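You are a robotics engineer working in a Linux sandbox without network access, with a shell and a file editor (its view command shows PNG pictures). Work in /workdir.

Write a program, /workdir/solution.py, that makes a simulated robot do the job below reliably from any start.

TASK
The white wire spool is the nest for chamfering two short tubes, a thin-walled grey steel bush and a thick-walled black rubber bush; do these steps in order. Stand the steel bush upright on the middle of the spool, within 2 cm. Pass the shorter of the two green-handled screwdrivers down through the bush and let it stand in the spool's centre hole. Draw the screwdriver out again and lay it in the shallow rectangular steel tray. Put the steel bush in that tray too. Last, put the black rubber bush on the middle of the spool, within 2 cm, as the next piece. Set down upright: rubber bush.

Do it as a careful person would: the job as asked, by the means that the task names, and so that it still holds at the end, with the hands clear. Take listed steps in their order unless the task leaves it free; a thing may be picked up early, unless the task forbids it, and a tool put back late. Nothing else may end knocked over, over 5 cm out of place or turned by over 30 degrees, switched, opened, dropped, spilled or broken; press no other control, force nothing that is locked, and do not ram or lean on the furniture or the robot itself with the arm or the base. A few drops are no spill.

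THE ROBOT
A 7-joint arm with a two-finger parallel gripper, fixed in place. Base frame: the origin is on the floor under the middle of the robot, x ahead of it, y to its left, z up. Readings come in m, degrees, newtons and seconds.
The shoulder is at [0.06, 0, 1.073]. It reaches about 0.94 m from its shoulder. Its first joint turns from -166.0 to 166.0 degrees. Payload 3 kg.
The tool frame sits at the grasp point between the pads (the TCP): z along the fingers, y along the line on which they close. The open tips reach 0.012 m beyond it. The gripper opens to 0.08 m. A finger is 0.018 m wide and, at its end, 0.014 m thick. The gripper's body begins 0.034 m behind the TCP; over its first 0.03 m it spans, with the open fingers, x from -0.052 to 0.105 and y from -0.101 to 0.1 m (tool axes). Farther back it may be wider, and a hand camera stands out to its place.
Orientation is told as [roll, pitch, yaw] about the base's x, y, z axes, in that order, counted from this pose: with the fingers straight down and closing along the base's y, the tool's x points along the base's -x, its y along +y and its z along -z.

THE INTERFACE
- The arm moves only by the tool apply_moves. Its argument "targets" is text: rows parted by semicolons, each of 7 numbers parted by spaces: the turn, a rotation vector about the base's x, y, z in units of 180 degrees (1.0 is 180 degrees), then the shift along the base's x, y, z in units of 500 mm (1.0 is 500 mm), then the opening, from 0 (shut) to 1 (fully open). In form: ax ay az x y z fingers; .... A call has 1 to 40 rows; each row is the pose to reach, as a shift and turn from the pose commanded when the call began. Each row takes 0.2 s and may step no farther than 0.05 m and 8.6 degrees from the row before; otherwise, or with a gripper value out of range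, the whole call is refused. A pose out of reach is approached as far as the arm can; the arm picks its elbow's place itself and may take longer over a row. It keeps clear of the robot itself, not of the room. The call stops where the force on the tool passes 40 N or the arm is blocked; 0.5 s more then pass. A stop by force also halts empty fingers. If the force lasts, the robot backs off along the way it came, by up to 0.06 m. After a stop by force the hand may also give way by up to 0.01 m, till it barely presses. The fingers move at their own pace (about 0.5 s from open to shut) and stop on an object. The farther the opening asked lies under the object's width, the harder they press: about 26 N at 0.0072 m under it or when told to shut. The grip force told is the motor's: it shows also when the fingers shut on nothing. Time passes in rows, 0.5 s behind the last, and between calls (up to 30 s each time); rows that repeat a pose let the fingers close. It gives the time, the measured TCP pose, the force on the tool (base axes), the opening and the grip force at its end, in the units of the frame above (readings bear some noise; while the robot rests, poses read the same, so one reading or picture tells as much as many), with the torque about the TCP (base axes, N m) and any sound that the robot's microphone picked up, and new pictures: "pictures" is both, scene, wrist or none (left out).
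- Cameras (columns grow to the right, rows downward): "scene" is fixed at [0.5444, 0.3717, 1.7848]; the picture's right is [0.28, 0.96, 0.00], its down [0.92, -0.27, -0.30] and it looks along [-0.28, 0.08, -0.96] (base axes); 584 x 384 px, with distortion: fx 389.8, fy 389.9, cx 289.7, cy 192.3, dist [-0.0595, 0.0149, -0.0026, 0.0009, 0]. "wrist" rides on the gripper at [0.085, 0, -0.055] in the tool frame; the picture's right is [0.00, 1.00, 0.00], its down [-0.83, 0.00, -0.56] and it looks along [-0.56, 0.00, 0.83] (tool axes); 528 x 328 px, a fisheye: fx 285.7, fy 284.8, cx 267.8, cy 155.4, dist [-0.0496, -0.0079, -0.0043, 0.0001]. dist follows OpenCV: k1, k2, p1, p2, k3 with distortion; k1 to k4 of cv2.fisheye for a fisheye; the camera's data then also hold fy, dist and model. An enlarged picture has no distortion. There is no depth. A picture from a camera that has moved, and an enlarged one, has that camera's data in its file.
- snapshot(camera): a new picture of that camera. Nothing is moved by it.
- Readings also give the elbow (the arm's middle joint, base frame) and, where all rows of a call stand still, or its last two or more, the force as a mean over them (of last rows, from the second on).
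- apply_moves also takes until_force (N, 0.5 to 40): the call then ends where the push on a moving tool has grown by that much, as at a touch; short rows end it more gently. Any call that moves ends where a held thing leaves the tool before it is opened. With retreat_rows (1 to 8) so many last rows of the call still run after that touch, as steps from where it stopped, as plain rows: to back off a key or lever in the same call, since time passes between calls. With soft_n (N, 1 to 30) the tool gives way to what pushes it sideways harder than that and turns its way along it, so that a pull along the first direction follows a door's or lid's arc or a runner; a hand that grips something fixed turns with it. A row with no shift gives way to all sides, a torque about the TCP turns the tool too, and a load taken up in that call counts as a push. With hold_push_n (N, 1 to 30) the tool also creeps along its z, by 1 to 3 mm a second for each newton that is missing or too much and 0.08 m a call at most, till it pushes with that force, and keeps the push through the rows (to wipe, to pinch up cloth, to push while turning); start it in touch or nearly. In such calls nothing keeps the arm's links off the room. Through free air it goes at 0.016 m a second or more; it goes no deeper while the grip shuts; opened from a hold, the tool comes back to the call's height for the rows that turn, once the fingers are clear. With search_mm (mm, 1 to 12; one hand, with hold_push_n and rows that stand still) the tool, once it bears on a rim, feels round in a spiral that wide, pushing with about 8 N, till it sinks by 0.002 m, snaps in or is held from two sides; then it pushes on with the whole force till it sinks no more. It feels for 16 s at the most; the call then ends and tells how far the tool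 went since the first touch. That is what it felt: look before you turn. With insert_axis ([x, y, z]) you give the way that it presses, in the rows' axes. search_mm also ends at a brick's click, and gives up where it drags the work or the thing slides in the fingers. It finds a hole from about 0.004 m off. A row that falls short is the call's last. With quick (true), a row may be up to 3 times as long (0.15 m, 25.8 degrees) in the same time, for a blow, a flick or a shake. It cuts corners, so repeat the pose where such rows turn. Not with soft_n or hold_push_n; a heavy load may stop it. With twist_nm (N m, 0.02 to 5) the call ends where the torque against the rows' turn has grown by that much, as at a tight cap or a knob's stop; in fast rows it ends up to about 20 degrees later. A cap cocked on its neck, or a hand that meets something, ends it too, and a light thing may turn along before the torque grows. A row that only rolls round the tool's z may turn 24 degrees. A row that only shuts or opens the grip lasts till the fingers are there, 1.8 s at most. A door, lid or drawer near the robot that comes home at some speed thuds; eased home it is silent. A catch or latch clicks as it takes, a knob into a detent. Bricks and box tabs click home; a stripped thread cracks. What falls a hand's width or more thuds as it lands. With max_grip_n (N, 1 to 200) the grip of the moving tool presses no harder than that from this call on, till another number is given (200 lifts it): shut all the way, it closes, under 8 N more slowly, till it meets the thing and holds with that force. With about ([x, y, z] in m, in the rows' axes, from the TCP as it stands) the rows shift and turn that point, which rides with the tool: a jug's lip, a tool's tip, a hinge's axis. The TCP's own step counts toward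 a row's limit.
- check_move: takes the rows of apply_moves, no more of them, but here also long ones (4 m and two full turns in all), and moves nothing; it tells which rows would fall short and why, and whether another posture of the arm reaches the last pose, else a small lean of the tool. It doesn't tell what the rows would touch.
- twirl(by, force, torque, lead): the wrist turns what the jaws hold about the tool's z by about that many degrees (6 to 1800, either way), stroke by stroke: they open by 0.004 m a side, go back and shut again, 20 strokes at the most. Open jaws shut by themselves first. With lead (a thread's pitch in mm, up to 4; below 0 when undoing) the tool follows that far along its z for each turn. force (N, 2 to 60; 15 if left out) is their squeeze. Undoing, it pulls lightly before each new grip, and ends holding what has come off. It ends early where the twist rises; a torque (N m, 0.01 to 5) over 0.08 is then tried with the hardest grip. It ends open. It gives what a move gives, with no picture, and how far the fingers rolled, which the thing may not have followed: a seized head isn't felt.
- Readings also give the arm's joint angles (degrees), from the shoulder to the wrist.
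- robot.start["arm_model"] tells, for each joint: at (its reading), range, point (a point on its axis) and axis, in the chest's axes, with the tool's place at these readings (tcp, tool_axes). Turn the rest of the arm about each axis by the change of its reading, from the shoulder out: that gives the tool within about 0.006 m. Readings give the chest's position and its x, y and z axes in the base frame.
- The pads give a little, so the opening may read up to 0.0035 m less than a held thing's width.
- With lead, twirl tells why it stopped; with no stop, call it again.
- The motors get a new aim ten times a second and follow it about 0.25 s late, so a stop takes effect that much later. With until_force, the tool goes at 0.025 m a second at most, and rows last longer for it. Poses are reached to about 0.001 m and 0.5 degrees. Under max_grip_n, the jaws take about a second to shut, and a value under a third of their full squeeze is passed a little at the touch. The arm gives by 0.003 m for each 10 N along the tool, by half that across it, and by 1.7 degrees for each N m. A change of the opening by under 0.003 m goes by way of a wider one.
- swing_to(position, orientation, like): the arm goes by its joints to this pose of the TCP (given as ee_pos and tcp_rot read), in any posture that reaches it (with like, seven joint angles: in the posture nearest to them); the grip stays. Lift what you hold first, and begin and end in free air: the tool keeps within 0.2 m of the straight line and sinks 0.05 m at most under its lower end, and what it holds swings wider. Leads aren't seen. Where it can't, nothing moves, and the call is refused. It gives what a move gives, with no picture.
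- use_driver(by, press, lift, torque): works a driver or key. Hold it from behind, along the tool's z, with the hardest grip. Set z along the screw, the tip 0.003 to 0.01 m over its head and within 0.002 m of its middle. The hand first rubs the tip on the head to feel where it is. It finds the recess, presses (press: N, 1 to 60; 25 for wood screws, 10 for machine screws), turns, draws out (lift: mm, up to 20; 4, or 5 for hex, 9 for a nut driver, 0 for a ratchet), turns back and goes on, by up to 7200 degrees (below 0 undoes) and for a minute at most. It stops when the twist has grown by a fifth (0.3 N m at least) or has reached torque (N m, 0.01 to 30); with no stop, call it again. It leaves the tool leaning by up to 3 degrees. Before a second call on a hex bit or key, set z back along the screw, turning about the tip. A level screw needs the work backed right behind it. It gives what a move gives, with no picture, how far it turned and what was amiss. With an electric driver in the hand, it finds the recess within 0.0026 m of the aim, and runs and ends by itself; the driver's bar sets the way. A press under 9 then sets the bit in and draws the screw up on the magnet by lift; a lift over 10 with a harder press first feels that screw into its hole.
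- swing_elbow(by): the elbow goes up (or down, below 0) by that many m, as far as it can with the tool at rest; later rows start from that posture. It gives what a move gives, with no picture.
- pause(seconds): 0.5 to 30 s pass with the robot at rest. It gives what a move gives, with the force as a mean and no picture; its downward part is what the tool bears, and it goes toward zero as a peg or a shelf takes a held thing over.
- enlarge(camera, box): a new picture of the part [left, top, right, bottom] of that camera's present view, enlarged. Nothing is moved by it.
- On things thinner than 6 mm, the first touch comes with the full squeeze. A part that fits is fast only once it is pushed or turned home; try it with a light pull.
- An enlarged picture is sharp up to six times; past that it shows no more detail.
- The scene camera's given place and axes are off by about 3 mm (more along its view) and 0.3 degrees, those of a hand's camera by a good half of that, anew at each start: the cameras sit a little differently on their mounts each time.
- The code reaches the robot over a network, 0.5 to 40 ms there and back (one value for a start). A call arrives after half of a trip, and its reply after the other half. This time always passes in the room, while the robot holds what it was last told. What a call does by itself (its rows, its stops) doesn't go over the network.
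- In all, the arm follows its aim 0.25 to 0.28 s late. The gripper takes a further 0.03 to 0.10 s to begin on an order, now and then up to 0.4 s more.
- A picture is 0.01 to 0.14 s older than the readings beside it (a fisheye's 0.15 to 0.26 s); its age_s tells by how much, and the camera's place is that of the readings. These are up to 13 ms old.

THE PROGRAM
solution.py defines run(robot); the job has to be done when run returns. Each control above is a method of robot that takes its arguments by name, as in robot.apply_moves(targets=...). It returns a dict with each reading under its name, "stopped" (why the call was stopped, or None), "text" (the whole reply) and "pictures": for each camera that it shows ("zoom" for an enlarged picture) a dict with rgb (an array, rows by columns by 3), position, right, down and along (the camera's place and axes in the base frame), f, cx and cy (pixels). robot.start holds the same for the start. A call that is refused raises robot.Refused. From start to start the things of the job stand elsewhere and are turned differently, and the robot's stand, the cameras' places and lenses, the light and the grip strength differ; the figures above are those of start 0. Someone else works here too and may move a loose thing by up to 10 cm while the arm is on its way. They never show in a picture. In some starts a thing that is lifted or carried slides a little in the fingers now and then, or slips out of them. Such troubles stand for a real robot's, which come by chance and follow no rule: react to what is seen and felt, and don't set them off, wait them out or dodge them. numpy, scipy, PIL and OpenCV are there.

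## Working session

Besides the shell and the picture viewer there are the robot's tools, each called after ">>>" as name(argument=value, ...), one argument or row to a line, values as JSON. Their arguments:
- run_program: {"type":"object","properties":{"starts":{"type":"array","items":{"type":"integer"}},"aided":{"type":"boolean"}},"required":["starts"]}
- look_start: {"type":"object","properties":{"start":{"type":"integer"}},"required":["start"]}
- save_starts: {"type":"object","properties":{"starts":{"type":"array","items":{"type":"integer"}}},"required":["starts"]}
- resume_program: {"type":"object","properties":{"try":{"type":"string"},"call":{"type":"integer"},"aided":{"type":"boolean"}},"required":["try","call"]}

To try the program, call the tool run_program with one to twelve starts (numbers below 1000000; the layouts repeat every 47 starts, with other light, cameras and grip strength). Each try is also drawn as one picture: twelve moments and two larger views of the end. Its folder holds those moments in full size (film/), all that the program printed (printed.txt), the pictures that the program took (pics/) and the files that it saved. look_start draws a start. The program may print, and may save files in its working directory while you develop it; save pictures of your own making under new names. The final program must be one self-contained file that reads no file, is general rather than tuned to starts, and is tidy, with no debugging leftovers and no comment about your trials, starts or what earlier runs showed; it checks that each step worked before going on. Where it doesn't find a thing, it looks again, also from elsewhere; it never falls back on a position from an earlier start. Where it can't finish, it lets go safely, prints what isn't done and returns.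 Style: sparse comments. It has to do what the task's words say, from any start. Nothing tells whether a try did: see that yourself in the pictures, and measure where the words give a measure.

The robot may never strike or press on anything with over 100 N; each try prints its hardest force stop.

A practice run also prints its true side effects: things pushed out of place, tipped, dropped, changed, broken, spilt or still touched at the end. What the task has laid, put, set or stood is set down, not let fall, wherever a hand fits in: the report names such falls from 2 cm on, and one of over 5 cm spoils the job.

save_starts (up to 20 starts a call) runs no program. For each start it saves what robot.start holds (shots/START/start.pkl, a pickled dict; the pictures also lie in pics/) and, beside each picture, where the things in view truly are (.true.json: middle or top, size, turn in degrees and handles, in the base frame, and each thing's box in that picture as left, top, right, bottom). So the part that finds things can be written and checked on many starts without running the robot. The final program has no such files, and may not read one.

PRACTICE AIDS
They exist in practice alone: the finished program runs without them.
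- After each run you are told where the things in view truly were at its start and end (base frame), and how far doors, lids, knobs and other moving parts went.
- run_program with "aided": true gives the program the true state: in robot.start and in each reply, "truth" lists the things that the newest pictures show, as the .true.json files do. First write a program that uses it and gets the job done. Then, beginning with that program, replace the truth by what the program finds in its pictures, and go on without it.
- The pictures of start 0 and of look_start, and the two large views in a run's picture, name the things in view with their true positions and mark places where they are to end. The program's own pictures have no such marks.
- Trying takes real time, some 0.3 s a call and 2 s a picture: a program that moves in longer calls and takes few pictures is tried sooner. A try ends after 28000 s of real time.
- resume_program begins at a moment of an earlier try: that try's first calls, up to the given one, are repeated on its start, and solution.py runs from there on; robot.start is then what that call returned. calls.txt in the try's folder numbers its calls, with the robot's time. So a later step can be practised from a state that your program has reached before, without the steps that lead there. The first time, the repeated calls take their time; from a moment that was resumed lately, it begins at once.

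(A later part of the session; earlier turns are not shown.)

View /workdir/pics/a.png

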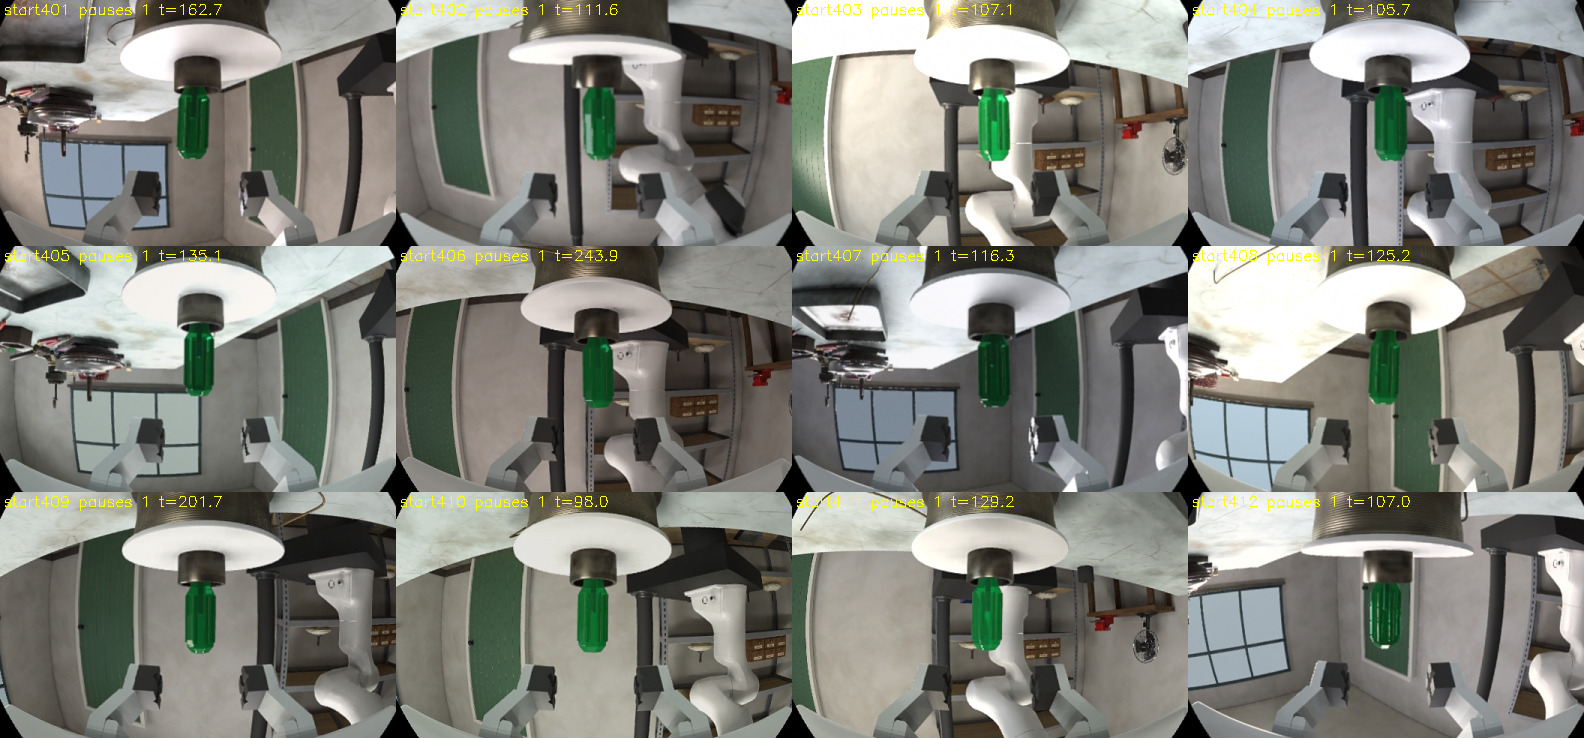

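View /workdir/pics/b.png

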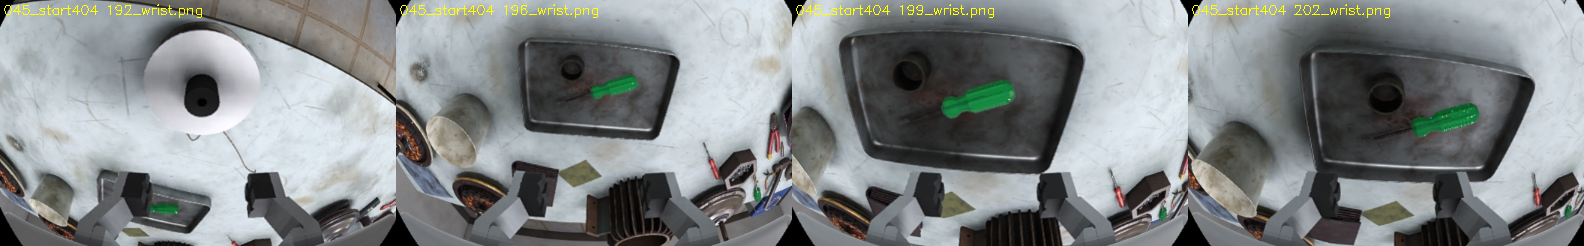

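>>> run_program(
  starts=[413,414,415,416,417,418,419,420,421,422,423],
)

```text
start 413: the program ran to its end; ended at 285 s after 209 calls; force stops 0; side effects: none; picture: runs/046_start413/film.png
truly, at the start (base frame, m): steel bush middle [0.121, 0.641, 0.77], turned -46.0 degrees; winding wire spool middle [0.327, 0.437, 0.787], turned -36.0 degrees; short screwdriver middle [0.275, 0.667, 0.77], turned 174.0 degrees; parts tray top [0.508, 0.546, 0.764], turned -7.0 degrees; hard rubber bush middle [0.529, 0.233, 0.773], turned -155.0 degrees; winding wire middle [0.221, 0.431, 0.761]; parts tray middle [0.508, 0.546, 0.772], turned -7.0 degrees
truly, at the end (base frame, m): steel bush middle [0.541, 0.505, 0.774], turned -173.0 degrees; winding wire spool middle [0.327, 0.437, 0.787], turned -36.0 degrees; short screwdriver middle [0.509, 0.55, 0.774], turned 19.0 degrees; parts tray top [0.508, 0.546, 0.764], turned -7.0 degrees; hard rubber bush middle [0.328, 0.437, 0.828], turned -123.0 degrees; parts tray middle [0.508, 0.546, 0.772], turned -7.0 degrees; plastic tub middle [0.75, 0.453, 0.803], turned 135.0 degrees; slot insulating paper middle [0.716, 0.699, 0.76], its own corners [[0.758, 0.72, 0.76], [0.685, 0.736, 0.76], [0.673, 0.677, 0.76], [0.746, 0.662, 0.76]], 100% lying open; leather wallet middle [0.806, 0.647, 0.774], turned 121.0 degrees; winding wire middle [0.221, 0.431, 0.761]; finned motor housing middle [0.691, 0.853, 0.827], turned 135.0 degrees
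truly, parts that move: combination pliers handle turns from 0 (shut) to 32 (open) degrees: 0 at the start, 0 to 0 on the way, 0 at the end
the short screwdriver slipped out of the fingers; trying again

start 414: the program ran to its end; ended at 245 s after 182 calls; force stops 0; side effects: none; picture: runs/046_start414/film.png
truly, at the start (base frame, m): steel bush middle [0.268, 0.429, 0.77], turned 18.0 degrees; winding wire spool middle [0.413, 0.313, 0.787], turned -56.0 degrees; short screwdriver middle [0.275, 0.538, 0.77], turned -143.0 degrees; parts tray top [0.496, 0.501, 0.764], turned -139.0 degrees; hard rubber bush middle [0.576, 0.264, 0.773], turned -45.0 degrees; winding wire middle [0.337, 0.377, 0.774]; parts tray middle [0.496, 0.501, 0.772], turned -139.0 degrees; plastic tub middle [0.714, 0.417, 0.803], turned 135.0 degrees
truly, at the end (base frame, m): steel bush middle [0.549, 0.499, 0.774], turned -86.0 degrees; winding wire spool middle [0.413, 0.313, 0.787], turned -56.0 degrees; short screwdriver middle [0.496, 0.503, 0.774], turned 65.0 degrees; parts tray top [0.496, 0.501, 0.764], turned -139.0 degrees; hard rubber bush middle [0.413, 0.314, 0.828], turned -30.0 degrees; parts tray middle [0.496, 0.501, 0.772], turned -139.0 degrees; plastic tub middle [0.714, 0.417, 0.803], turned 135.0 degrees; slot insulating paper middle [0.68, 0.663, 0.76], its own corners [[0.723, 0.685, 0.76], [0.65, 0.7, 0.76], [0.637, 0.642, 0.76], [0.711, 0.626, 0.76]], 100% lying open; leather wallet middle [0.771, 0.612, 0.774], turned 121.0 degrees; winding wire middle [0.337, 0.376, 0.774]; finned motor housing middle [0.655, 0.818, 0.827], turned 135.0 degrees; burnt fan stator middle [0.94, 0.559, 0.837], turned 155.0 degrees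; burnt fan bottom cover middle [0.94, 0.559, 0.778], turned 155.0 degrees; thin screwdriver middle [0.456, 0.846, 0.766], turned -98.0 degrees
truly, parts that move: combination pliers handle turns from 0 (shut) to 32 (open) degrees: 0 at the start, 0 to 0 on the way, 0 at the end

start 415: the program ran to its end; ended at 315 s after 156 calls; force stops 0; side effects: none; picture: runs/046_start415/film.png
truly, at the start (base frame, m): steel bush middle [0.223, 0.504, 0.77], turned 153.0 degrees; winding wire spool middle [0.322, 0.445, 0.787], turned 36.0 degrees; short screwdriver middle [-0.017, 0.817, 0.77], turned -133.0 degrees; parts tray top [0.581, 0.631, 0.764], turned -37.0 degrees; hard rubber bush middle [0.455, 0.299, 0.773], turned -43.0 degrees; winding wire middle [0.289, 0.352, 0.74]
truly, at the end (base frame, m): steel bush middle [0.323, 0.445, 0.825], turned 130.0 degrees; winding wire spool middle [0.322, 0.445, 0.787], turned 36.0 degrees; short screwdriver middle [-0.044, 0.911, 0.77], turned -128.0 degrees; parts tray top [0.581, 0.631, 0.764], turned -37.0 degrees; hard rubber bush middle [0.455, 0.299, 0.773], turned -43.0 degrees; grey fan top cover middle [0.202, 1.011, 0.833], turned 175.0 degrees; tare key middle [-0.003, 1.14, 0.781], slid to -0.0 (shut 0.0, open 0.002); grey fan stator middle [0.202, 1.011, 0.853], turned 175.0 degrees; grey fan bottom cover middle [0.202, 1.011, 0.794], turned 175.0 degrees; notebook middle [0.199, 1.06, 0.768], turned 95.0 degrees; wire scale middle [0.084, 1.18, 0.777], turned 115.0 degrees; steel scale pan middle [0.151, 1.206, 0.816], turned 135.0 degrees; combination pliers middle [0.309, 1.035, 0.767], turned -99.0 degrees
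truly, parts that move: tare key slides from 0 (shut) to 2 (open) mm: -0 at the start, -0 to -0 on the way, -0 at the end; combination pliers handle turns from 0 (shut) to 32 (open) degrees: 0 at the start, 0 to 0 on the way, 0 at the end
no hand pose is both in reach and clear; trying again
no hand pose is both in reach and clear; trying again
no hand pose is both in reach and clear; trying again
no hand pose is both in reach and clear; trying again
no hand pose is both in reach and clear; trying again
no hand pose is both in reach and clear; trying again
no hand pose is both in reach and clear; trying again
no hand pose is both in reach and clear; trying again
no hand pose is both in reach and clear; trying again
no hand pose is both in reach and clear; trying again
Giving up: no hand pose is both in reach and clear.
Not done: stand the screwdriver in the spool.
Not done: lay the screwdriver in the tray.
Not done: put the steel bush in the tray.
Not done: stand the rubber bush on the spool.

start 416: the program ran to its end; ended at 288 s after 215 calls; force stops 0; side effects: none; picture: runs/046_start416/film.png
truly, at the start (base frame, m): steel bush middle [0.18, 0.733, 0.77], turned -83.0 degrees; winding wire spool middle [0.328, 0.457, 0.787], turned 147.0 degrees; short screwdriver middle [0.123, 0.611, 0.77], turned 158.0 degrees; parts tray top [0.484, 0.679, 0.764], turned -50.0 degrees; hard rubber bush middle [0.473, 0.327, 0.773], turned 144.0 degrees
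truly, at the end (base frame, m): steel bush middle [0.49, 0.731, 0.774], turned 30.0 degrees; winding wire spool middle [0.328, 0.457, 0.787], turned 147.0 degrees; short screwdriver middle [0.499, 0.657, 0.774], turned -25.0 degrees; parts tray top [0.484, 0.679, 0.764], turned -51.0 degrees; parts tray middle [0.484, 0.679, 0.772], turned -51.0 degrees; slot insulating paper middle [0.68, 0.734, 0.76], its own corners [[0.723, 0.756, 0.76], [0.65, 0.771, 0.76], [0.637, 0.712, 0.76], [0.711, 0.697, 0.76]], 100% lying open; winding wire middle [0.445, 0.44, 0.777]; finned motor housing middle [0.655, 0.888, 0.827], turned 135.0 degrees; thin screwdriver middle [0.456, 0.917, 0.766], turned -98.0 degrees; plastic tub middle [0.714, 0.488, 0.803], turned 135.0 degrees; leather wallet middle [0.771, 0.683, 0.774], turned 121.0 degrees; hexagonal pot middle [0.409, 0.996, 0.78], turned 141.0 degrees; combination pliers handle middle [0.291, 1.009, 0.767], turned to 0.0 degrees (shut 0.0, open 32.0); combination pliers middle [0.274, 1.0, 0.767], turned -99.0 degrees
truly, parts that move: combination pliers handle turns from 0 (shut) to 32 (open) degrees: 0 at the start, 0 to 0 on the way, 0 at the end; tare key slides from 0 (shut) to 2 (open) mm: -0 at the start, -0 to -0 on the way, -0 at the end
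the steel bush slipped out of the fingers; trying again

start 417: the program ran to its end; ended at 268 s after 202 calls; force stops 0; side effects: none; picture: runs/046_start417/film.png
truly, at the start (base frame, m): steel bush middle [0.607, 0.202, 0.77], turned 173.0 degrees; winding wire spool middle [0.545, 0.105, 0.788], turned 94.0 degrees; short screwdriver middle [0.679, 0.306, 0.77], turned 32.0 degrees; parts tray top [0.818, 0.079, 0.764], turned 103.0 degrees; hard rubber bush middle [0.584, -0.058, 0.773], turned -9.0 degrees; winding wire middle [0.584, 0.112, 0.768]
truly, at the end (base frame, m): steel bush middle [0.775, 0.103, 0.774], turned 109.0 degrees; winding wire spool middle [0.545, 0.105, 0.788], turned 94.0 degrees; short screwdriver middle [0.816, 0.076, 0.774], turned -78.0 degrees; parts tray top [0.818, 0.079, 0.764], turned 103.0 degrees; hard rubber bush middle [0.546, 0.104, 0.829], turned 20.0 degrees; parts tray middle [0.818, 0.079, 0.772], turned 103.0 degrees; winding wire middle [0.584, 0.112, 0.768]; slot insulating paper middle [1.0, -0.012, 0.76], its own corners [[1.046, -0.027, 0.76], [1.005, 0.036, 0.76], [0.954, 0.003, 0.76], [0.995, -0.06, 0.76]], 100% lying open; finned motor housing middle [1.092, 0.115, 0.827], turned 90.0 degrees; thin screwdriver middle [0.971, 0.276, 0.766], turned -143.0 degrees; plastic tub middle [0.85, -0.21, 0.803], turned 90.0 degrees; leather wallet middle [1.028, -0.112, 0.774], turned 76.0 degrees; hexagonal pot middle [0.993, 0.365, 0.78], turned 96.0 degrees; combination pliers handle middle [0.92, 0.457, 0.767], turned to 0.0 degrees (shut 0.0, open 32.0); grey fan top cover middle [0.808, 0.522, 0.833], turned 130.0 degrees
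truly, parts that move: combination pliers handle turns from 0 (shut) to 32 (open) degrees: 0 at the start, 0 to 0 on the way, 0 at the end
the short screwdriver slipped out of the fingers; trying again

start 418: the program ran to its end; ended at 305 s after 233 calls; force stops 0; side effects: none; picture: runs/046_start418/film.png
truly, at the start (base frame, m): steel bush middle [0.657, 0.119, 0.77], turned 46.0 degrees; winding wire spool middle [0.519, 0.267, 0.788], turned 111.0 degrees; short screwdriver middle [0.558, 0.513, 0.77], turned -66.0 degrees; parts tray top [0.816, 0.121, 0.764], turned -177.0 degrees; hard rubber bush middle [0.625, -0.042, 0.773], turned -73.0 degrees; winding wire middle [0.578, 0.262, 0.767]
truly, at the end (base frame, m): steel bush middle [0.78, 0.155, 0.774], turned 105.0 degrees; winding wire spool middle [0.519, 0.267, 0.788], turned 111.0 degrees; short screwdriver middle [0.829, 0.122, 0.774], turned 3.0 degrees; parts tray top [0.816, 0.121, 0.764], turned -177.0 degrees; hard rubber bush middle [0.519, 0.268, 0.829], turned -38.0 degrees; parts tray middle [0.816, 0.121, 0.772], turned -177.0 degrees; winding wire middle [0.578, 0.262, 0.767]; slot insulating paper middle [1.0, 0.038, 0.76], its own corners [[1.046, 0.023, 0.76], [1.005, 0.086, 0.76], [0.954, 0.053, 0.76], [0.995, -0.009, 0.76]], 100% lying open; finned motor housing middle [1.092, 0.165, 0.827], turned 90.0 degrees; thin screwdriver middle [0.971, 0.326, 0.766], turned -143.0 degrees; plastic tub middle [0.85, -0.16, 0.803], turned 90.0 degrees; leather wallet middle [1.028, -0.062, 0.774], turned 76.0 degrees; hexagonal pot middle [0.993, 0.415, 0.78], turned 96.0 degrees; combination pliers handle middle [0.919, 0.508, 0.767], turned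 to 0.0 degrees (shut 0.0, open 32.0)
truly, parts that move: combination pliers handle turns from 0 (shut) to 32 (open) degrees: 0 at the start, 0 to 0 on the way, 0 at the end; tare key slides from 0 (shut) to 2 (open) mm: -0 at the start, -0 to -0 on the way, -0 at the end
the steel bush slipped out of the fingers; trying again
the rubber bush slipped out of the fingers; trying again

start 419: the program ran to its end; ended at 301 s after 233 calls; force stops 0; side effects: none; picture: runs/046_start419/film.png
truly, at the start (base frame, m): steel bush middle [0.246, 0.686, 0.77], turned -37.0 degrees; winding wire spool middle [0.357, 0.527, 0.788], turned 98.0 degrees; short screwdriver middle [0.156, 0.605, 0.77], turned -163.0 degrees; parts tray top [0.448, 0.712, 0.764], turned 150.0 degrees; hard rubber bush middle [0.356, 0.376, 0.773], turned -75.0 degrees; winding wire middle [0.417, 0.526, 0.768]; parts tray middle [0.448, 0.712, 0.772], turned 150.0 degrees
truly, at the end (base frame, m): steel bush middle [0.46, 0.661, 0.774], turned -144.0 degrees; winding wire spool middle [0.357, 0.527, 0.788], turned 98.0 degrees; short screwdriver middle [0.447, 0.71, 0.774], turned -5.0 degrees; parts tray top [0.448, 0.712, 0.764], turned 150.0 degrees; hard rubber bush middle [0.355, 0.529, 0.829], turned -59.0 degrees; parts tray middle [0.448, 0.712, 0.772], turned 150.0 degrees; winding wire middle [0.417, 0.526, 0.768]; slot insulating paper middle [0.716, 0.769, 0.76], its own corners [[0.758, 0.791, 0.76], [0.685, 0.806, 0.76], [0.673, 0.748, 0.76], [0.746, 0.732, 0.76]], 100% lying open; plastic tub middle [0.75, 0.523, 0.803], turned 135.0 degrees; finned motor housing middle [0.691, 0.924, 0.827], turned 135.0 degrees; thin screwdriver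 middle [0.491, 0.952, 0.766], turned -98.0 degrees; leather wallet middle [0.806, 0.718, 0.774], turned 121.0 degrees; hexagonal pot middle [0.444, 1.031, 0.78], turned 141.0 degrees
truly, parts that move: combination pliers handle turns from 0 (shut) to 32 (open) degrees: 0 at the start, 0 to 0 on the way, 0 at the end
the steel bush slipped out of the fingers; trying again
the steel bush slipped out of the fingers; trying again
the screwdriver did not go through the bush into the hole; trying again

start 420: the program ran to its end; ended at 282 s after 202 calls; force stops 0; side effects: none; picture: runs/046_start420/film.png
truly, at the start (base frame, m): steel bush middle [0.647, 0.291, 0.77], turned -21.0 degrees; winding wire spool middle [0.505, 0.195, 0.787], turned 120.0 degrees; short screwdriver middle [0.52, 0.614, 0.77], turned 144.0 degrees; parts tray top [0.832, 0.103, 0.764], turned -171.0 degrees; hard rubber bush middle [0.623, -0.091, 0.773], turned 75.0 degrees; winding wire middle [0.606, 0.159, 0.775]
truly, at the end (base frame, m): steel bush middle [0.803, 0.059, 0.774], turned -88.0 degrees; winding wire spool middle [0.505, 0.195, 0.787], turned 120.0 degrees; short screwdriver middle [0.832, 0.103, 0.774], turned -15.0 degrees; parts tray top [0.832, 0.103, 0.764], turned -171.0 degrees; hard rubber bush middle [0.506, 0.195, 0.828], turned 105.0 degrees; parts tray middle [0.832, 0.103, 0.772], turned -171.0 degrees; winding wire middle [0.606, 0.159, 0.775]; plastic tub middle [0.85, -0.16, 0.803], turned 90.0 degrees; slot insulating paper middle [1.0, 0.038, 0.76], its own corners [[1.046, 0.023, 0.76], [1.005, 0.086, 0.76], [0.954, 0.054, 0.76], [0.995, -0.009, 0.76]], 100% lying open; leather wallet middle [1.028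, -0.062, 0.774], turned 76.0 degrees; finned motor housing middle [1.092, 0.165, 0.827], turned 90.0 degrees; thin screwdriver middle [0.971, 0.326, 0.766], turned -143.0 degrees
truly, parts that move: combination pliers handle turns from 0 (shut) to 32 (open) degrees: 0 at the start, 0 to 0 on the way, 0 at the end; tare key slides from 0 (shut) to 2 (open) mm: -0 at the start, -0 to -0 on the way, -0 at the end
the rubber bush slipped out of the fingers; trying again

start 421: the program ran to its end; ended at 289 s after 220 calls; force stops 0; side effects: none; picture: runs/046_start421/film.png
truly, at the start (base frame, m): steel bush middle [0.219, 0.639, 0.77], turned -55.0 degrees; winding wire spool middle [0.088, 0.576, 0.787], turned -99.0 degrees; short screwdriver middle [-0.039, 0.741, 0.77], turned -176.0 degrees; parts tray top [0.397, 0.65, 0.764], turned -136.0 degrees; hard rubber bush middle [0.303, 0.371, 0.773], turned 28.0 degrees; winding wire middle [0.061, 0.698, 0.776]; parts tray middle [0.397, 0.65, 0.772], turned -136.0 degrees
truly, at the end (base frame, m): steel bush middle [0.347, 0.649, 0.774], turned -174.0 degrees; winding wire spool middle [0.088, 0.576, 0.787], turned -99.0 degrees; short screwdriver middle [0.399, 0.647, 0.774], turned 44.0 degrees; parts tray top [0.397, 0.65, 0.764], turned -136.0 degrees; hard rubber bush middle [0.088, 0.576, 0.828], turned 58.0 degrees; parts tray middle [0.397, 0.65, 0.772], turned -136.0 degrees; slot insulating paper middle [0.609, 0.734, 0.76], its own corners [[0.652, 0.756, 0.76], [0.579, 0.771, 0.76], [0.567, 0.712, 0.76], [0.64, 0.697, 0.76]], 100% lying open; winding wire middle [0.061, 0.698, 0.776]; finned motor housing middle [0.585, 0.888, 0.827], turned 135.0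 degrees; thin screwdriver middle [0.385, 0.917, 0.766], turned -98.0 degrees; plastic tub middle [0.643, 0.488, 0.803], turned 135.0 degrees; hexagonal pot middle [0.338, 0.996, 0.78], turned 141.0 degrees; leather wallet middle [0.7, 0.683, 0.774], turned 121.0 degrees; combination pliers handle middle [0.221, 1.009, 0.767], turned to 0.0 degrees (shut 0.0, open 32.0); grey fan top cover middle [0.096, 0.976, 0.833], turned 175.0 degrees
truly, parts that move: combination pliers handle turns from 0 (shut) to 32 (open) degrees: 0 at the start, 0 to 0 on the way, 0 at the end; tare key slides from 0 (shut) to 2 (open) mm: -0 at the start, -0 to -0 on the way, -0 at the end

start 422: the program ran to its end; ended at 274 s after 214 calls; force stops 0; side effects: none; picture: runs/046_start422/film.png
truly, at the start (base frame, m): steel bush middle [0.252, 0.402, 0.77], turned 16.0 degrees; winding wire spool middle [0.357, 0.286, 0.787], turned 24.0 degrees; short screwdriver middle [0.097, 0.566, 0.77], turned -68.0 degrees; parts tray top [0.567, 0.484, 0.764], turned 49.0 degrees; hard rubber bush middle [0.581, 0.209, 0.773], turned 146.0 degrees; parts tray middle [0.567, 0.484, 0.772], turned 49.0 degrees; winding wire middle [0.307, 0.202, 0.74]
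truly, at the end (base frame, m): steel bush middle [0.563, 0.536, 0.774], turned -40.0 degrees; winding wire spool middle [0.357, 0.286, 0.787], turned 24.0 degrees; short screwdriver middle [0.568, 0.484, 0.774], turned 24.0 degrees; parts tray top [0.567, 0.484, 0.764], turned 49.0 degrees; hard rubber bush middle [0.357, 0.286, 0.828], turned 175.0 degrees; parts tray middle [0.567, 0.484, 0.772], turned 49.0 degrees; plastic tub middle [0.714, 0.417, 0.803], turned 135.0 degrees; slot insulating paper middle [0.68, 0.663, 0.76], its own corners [[0.723, 0.685, 0.76], [0.65, 0.7, 0.76], [0.637, 0.642, 0.76], [0.711, 0.626, 0.76]], 100% lying open; leather wallet middle [0.771, 0.612, 0.774], turned 121.0 degrees; finned motor housing middle [0.655, 0.818, 0.827], turned 135.0 degrees; thin screwdriver middle [0.456, 0.846, 0.766], turned -98.0 degrees; burnt fan stator middle [0.94, 0.559, 0.837], turned 155.0 degrees; burnt fan bottom cover middle [0.94, 0.559, 0.778], turned 155.0 degrees
truly, parts that move: combination pliers handle turns from 0 (shut) to 32 (open) degrees: 0 at the start, 0 to 0 on the way, 0 at the end; tare key slides from 0 (shut) to 2 (open) mm: -0 at the start, -0 to -0 on the way, -0 at the end
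the short screwdriver slipped out of the fingers; trying again

start 423: the program ran to its end; ended at 352 s after 262 calls; force stops 0; side effects: none; picture: runs/046_start423/film.png
truly, at the start (base frame, m): steel bush middle [0.121, 0.771, 0.77], turned -105.0 degrees; winding wire spool middle [0.343, 0.432, 0.787], turned -9.0 degrees; short screwdriver middle [0.016, 0.673, 0.77], turned -6.0 degrees; parts tray top [0.502, 0.639, 0.764], turned 156.0 degrees; hard rubber bush middle [0.561, 0.319, 0.773], turned 148.0 degrees; winding wire middle [0.251, 0.38, 0.76]
truly, at the end (base frame, m): steel bush middle [0.452, 0.618, 0.774], turned 135.0 degrees; winding wire spool middle [0.343, 0.432, 0.787], turned -9.0 degrees; short screwdriver middle [0.501, 0.639, 0.774], turned -25.0 degrees; parts tray top [0.502, 0.639, 0.764], turned 156.0 degrees; hard rubber bush middle [0.344, 0.433, 0.828], turned 165.0 degrees; parts tray middle [0.502, 0.639, 0.772], turned 156.0 degrees; slot insulating paper middle [0.68, 0.734, 0.76], its own corners [[0.723, 0.756, 0.76], [0.65, 0.771, 0.76], [0.637, 0.712, 0.76], [0.711, 0.697, 0.76]], 100% lying open; plastic tub middle [0.714, 0.488, 0.803], turned 135.0 degrees; finned motor housing middle [0.655, 0.888, 0.827], turned 135.0 degrees; winding wire middle [0.251, 0.38, 0.76]; leather wallet middle [0.771, 0.683, 0.774], turned 121.0 degrees; thin screwdriver middle [0.456, 0.917, 0.766], turned -98.0 degrees; hexagonal pot middle [0.409, 0.996, 0.78], turned 141.0 degrees
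truly, parts that move: combination pliers handle turns from 0 (shut) to 32 (open) degrees: 0 at the start, 0 to 0 on the way, 0 at the end; tare key slides from 0 (shut) to 2 (open) mm: -0 at the start, -0 to -0 on the way, -0 at the end
the steel bush slipped out of the fingers; trying again
the rubber bush slipped out of the fingers; trying again
```

```bash
cd /workdir && ls runs | tail -15 && cat runs/046_start415/printed.txt | head -40 && wc -l src/*.py solution.py && cat runs/046_start415/calls.txt | tail -50
```

```text
045_start409
045_start410
045_start411
045_start412
046_start413
046_start414
046_start415
046_start416
046_start417
046_start418
046_start419
046_start420
046_start421
046_start422
046_start423
no hand pose is both in reach and clear; trying again
no hand pose is both in reach and clear; trying again
no hand pose is both in reach and clear; trying again
no hand pose is both in reach and clear; trying again
no hand pose is both in reach and clear; trying again
no hand pose is both in reach and clear; trying again
no hand pose is both in reach and clear; trying again
no hand pose is both in reach and clear; trying again
no hand pose is both in reach and clear; trying again
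no hand pose is both in reach and clear; trying again
Giving up: no hand pose is both in reach and clear.
Not done: stand the screwdriver in the spool.
Not done: lay the screwdriver in the tray.
Not done: put the steel bush in the tray.
Not done: stand the rubber bush on the spool.
   162 src/a_head.py
   198 src/b_arm.py
   118 src/c2_driver.py
   300 src/c3_map.py
   427 src/c_vision.py
   750 src/d_job.py
    15 src/t_ends.py
    81 src/t_log.py
     3 src/t_novac.py
    62 src/t_slip.py
    58 src/t_tight.py
    59 src/t_truth.py
  1955 solution.py
  4188 total
107 200.7 s apply_moves
108 200.7 s snapshot
109 200.9 s enlarge
110 205.6 s check_move
111 210.9 s apply_moves
112 212.4 s apply_moves
113 212.4 s snapshot
114 217.5 s apply_moves
115 217.6 s check_move
116 222.9 s apply_moves
117 224.1 s apply_moves
118 224.1 s snapshot
119 224.3 s enlarge
120 229.3 s check_move
121 235.4 s apply_moves
122 236.5 s apply_moves
123 236.5 s snapshot
124 242.6 s apply_moves
125 242.7 s check_move
126 248.0 s apply_moves
127 249.2 s apply_moves
128 249.2 s snapshot
129 249.4 s enlarge
130 254.1 s check_move
131 259.5 s apply_moves
132 260.9 s apply_moves
133 260.9 s snapshot
134 266.7 s apply_moves
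135 266.8 s check_move
136 272.2 s apply_moves
137 273.3 s apply_moves
138 273.3 s snapshot
139 273.5 s enlarge
140 278.1 s check_move
141 283.6 s apply_moves
142 284.9 s apply_moves
143 284.9 s snapshot
144 289.8 s apply_moves
145 289.8 s check_move
146 295.2 s apply_moves
147 296.3 s apply_moves
148 296.3 s snapshot
149 296.5 s enlarge
150 300.7 s check_move
151 306.2 s apply_moves
152 307.5 s apply_moves
153 307.5 s snapshot
154 312.0 s apply_moves
155 313.2 s apply_moves
156 314.7 s apply_moves
```

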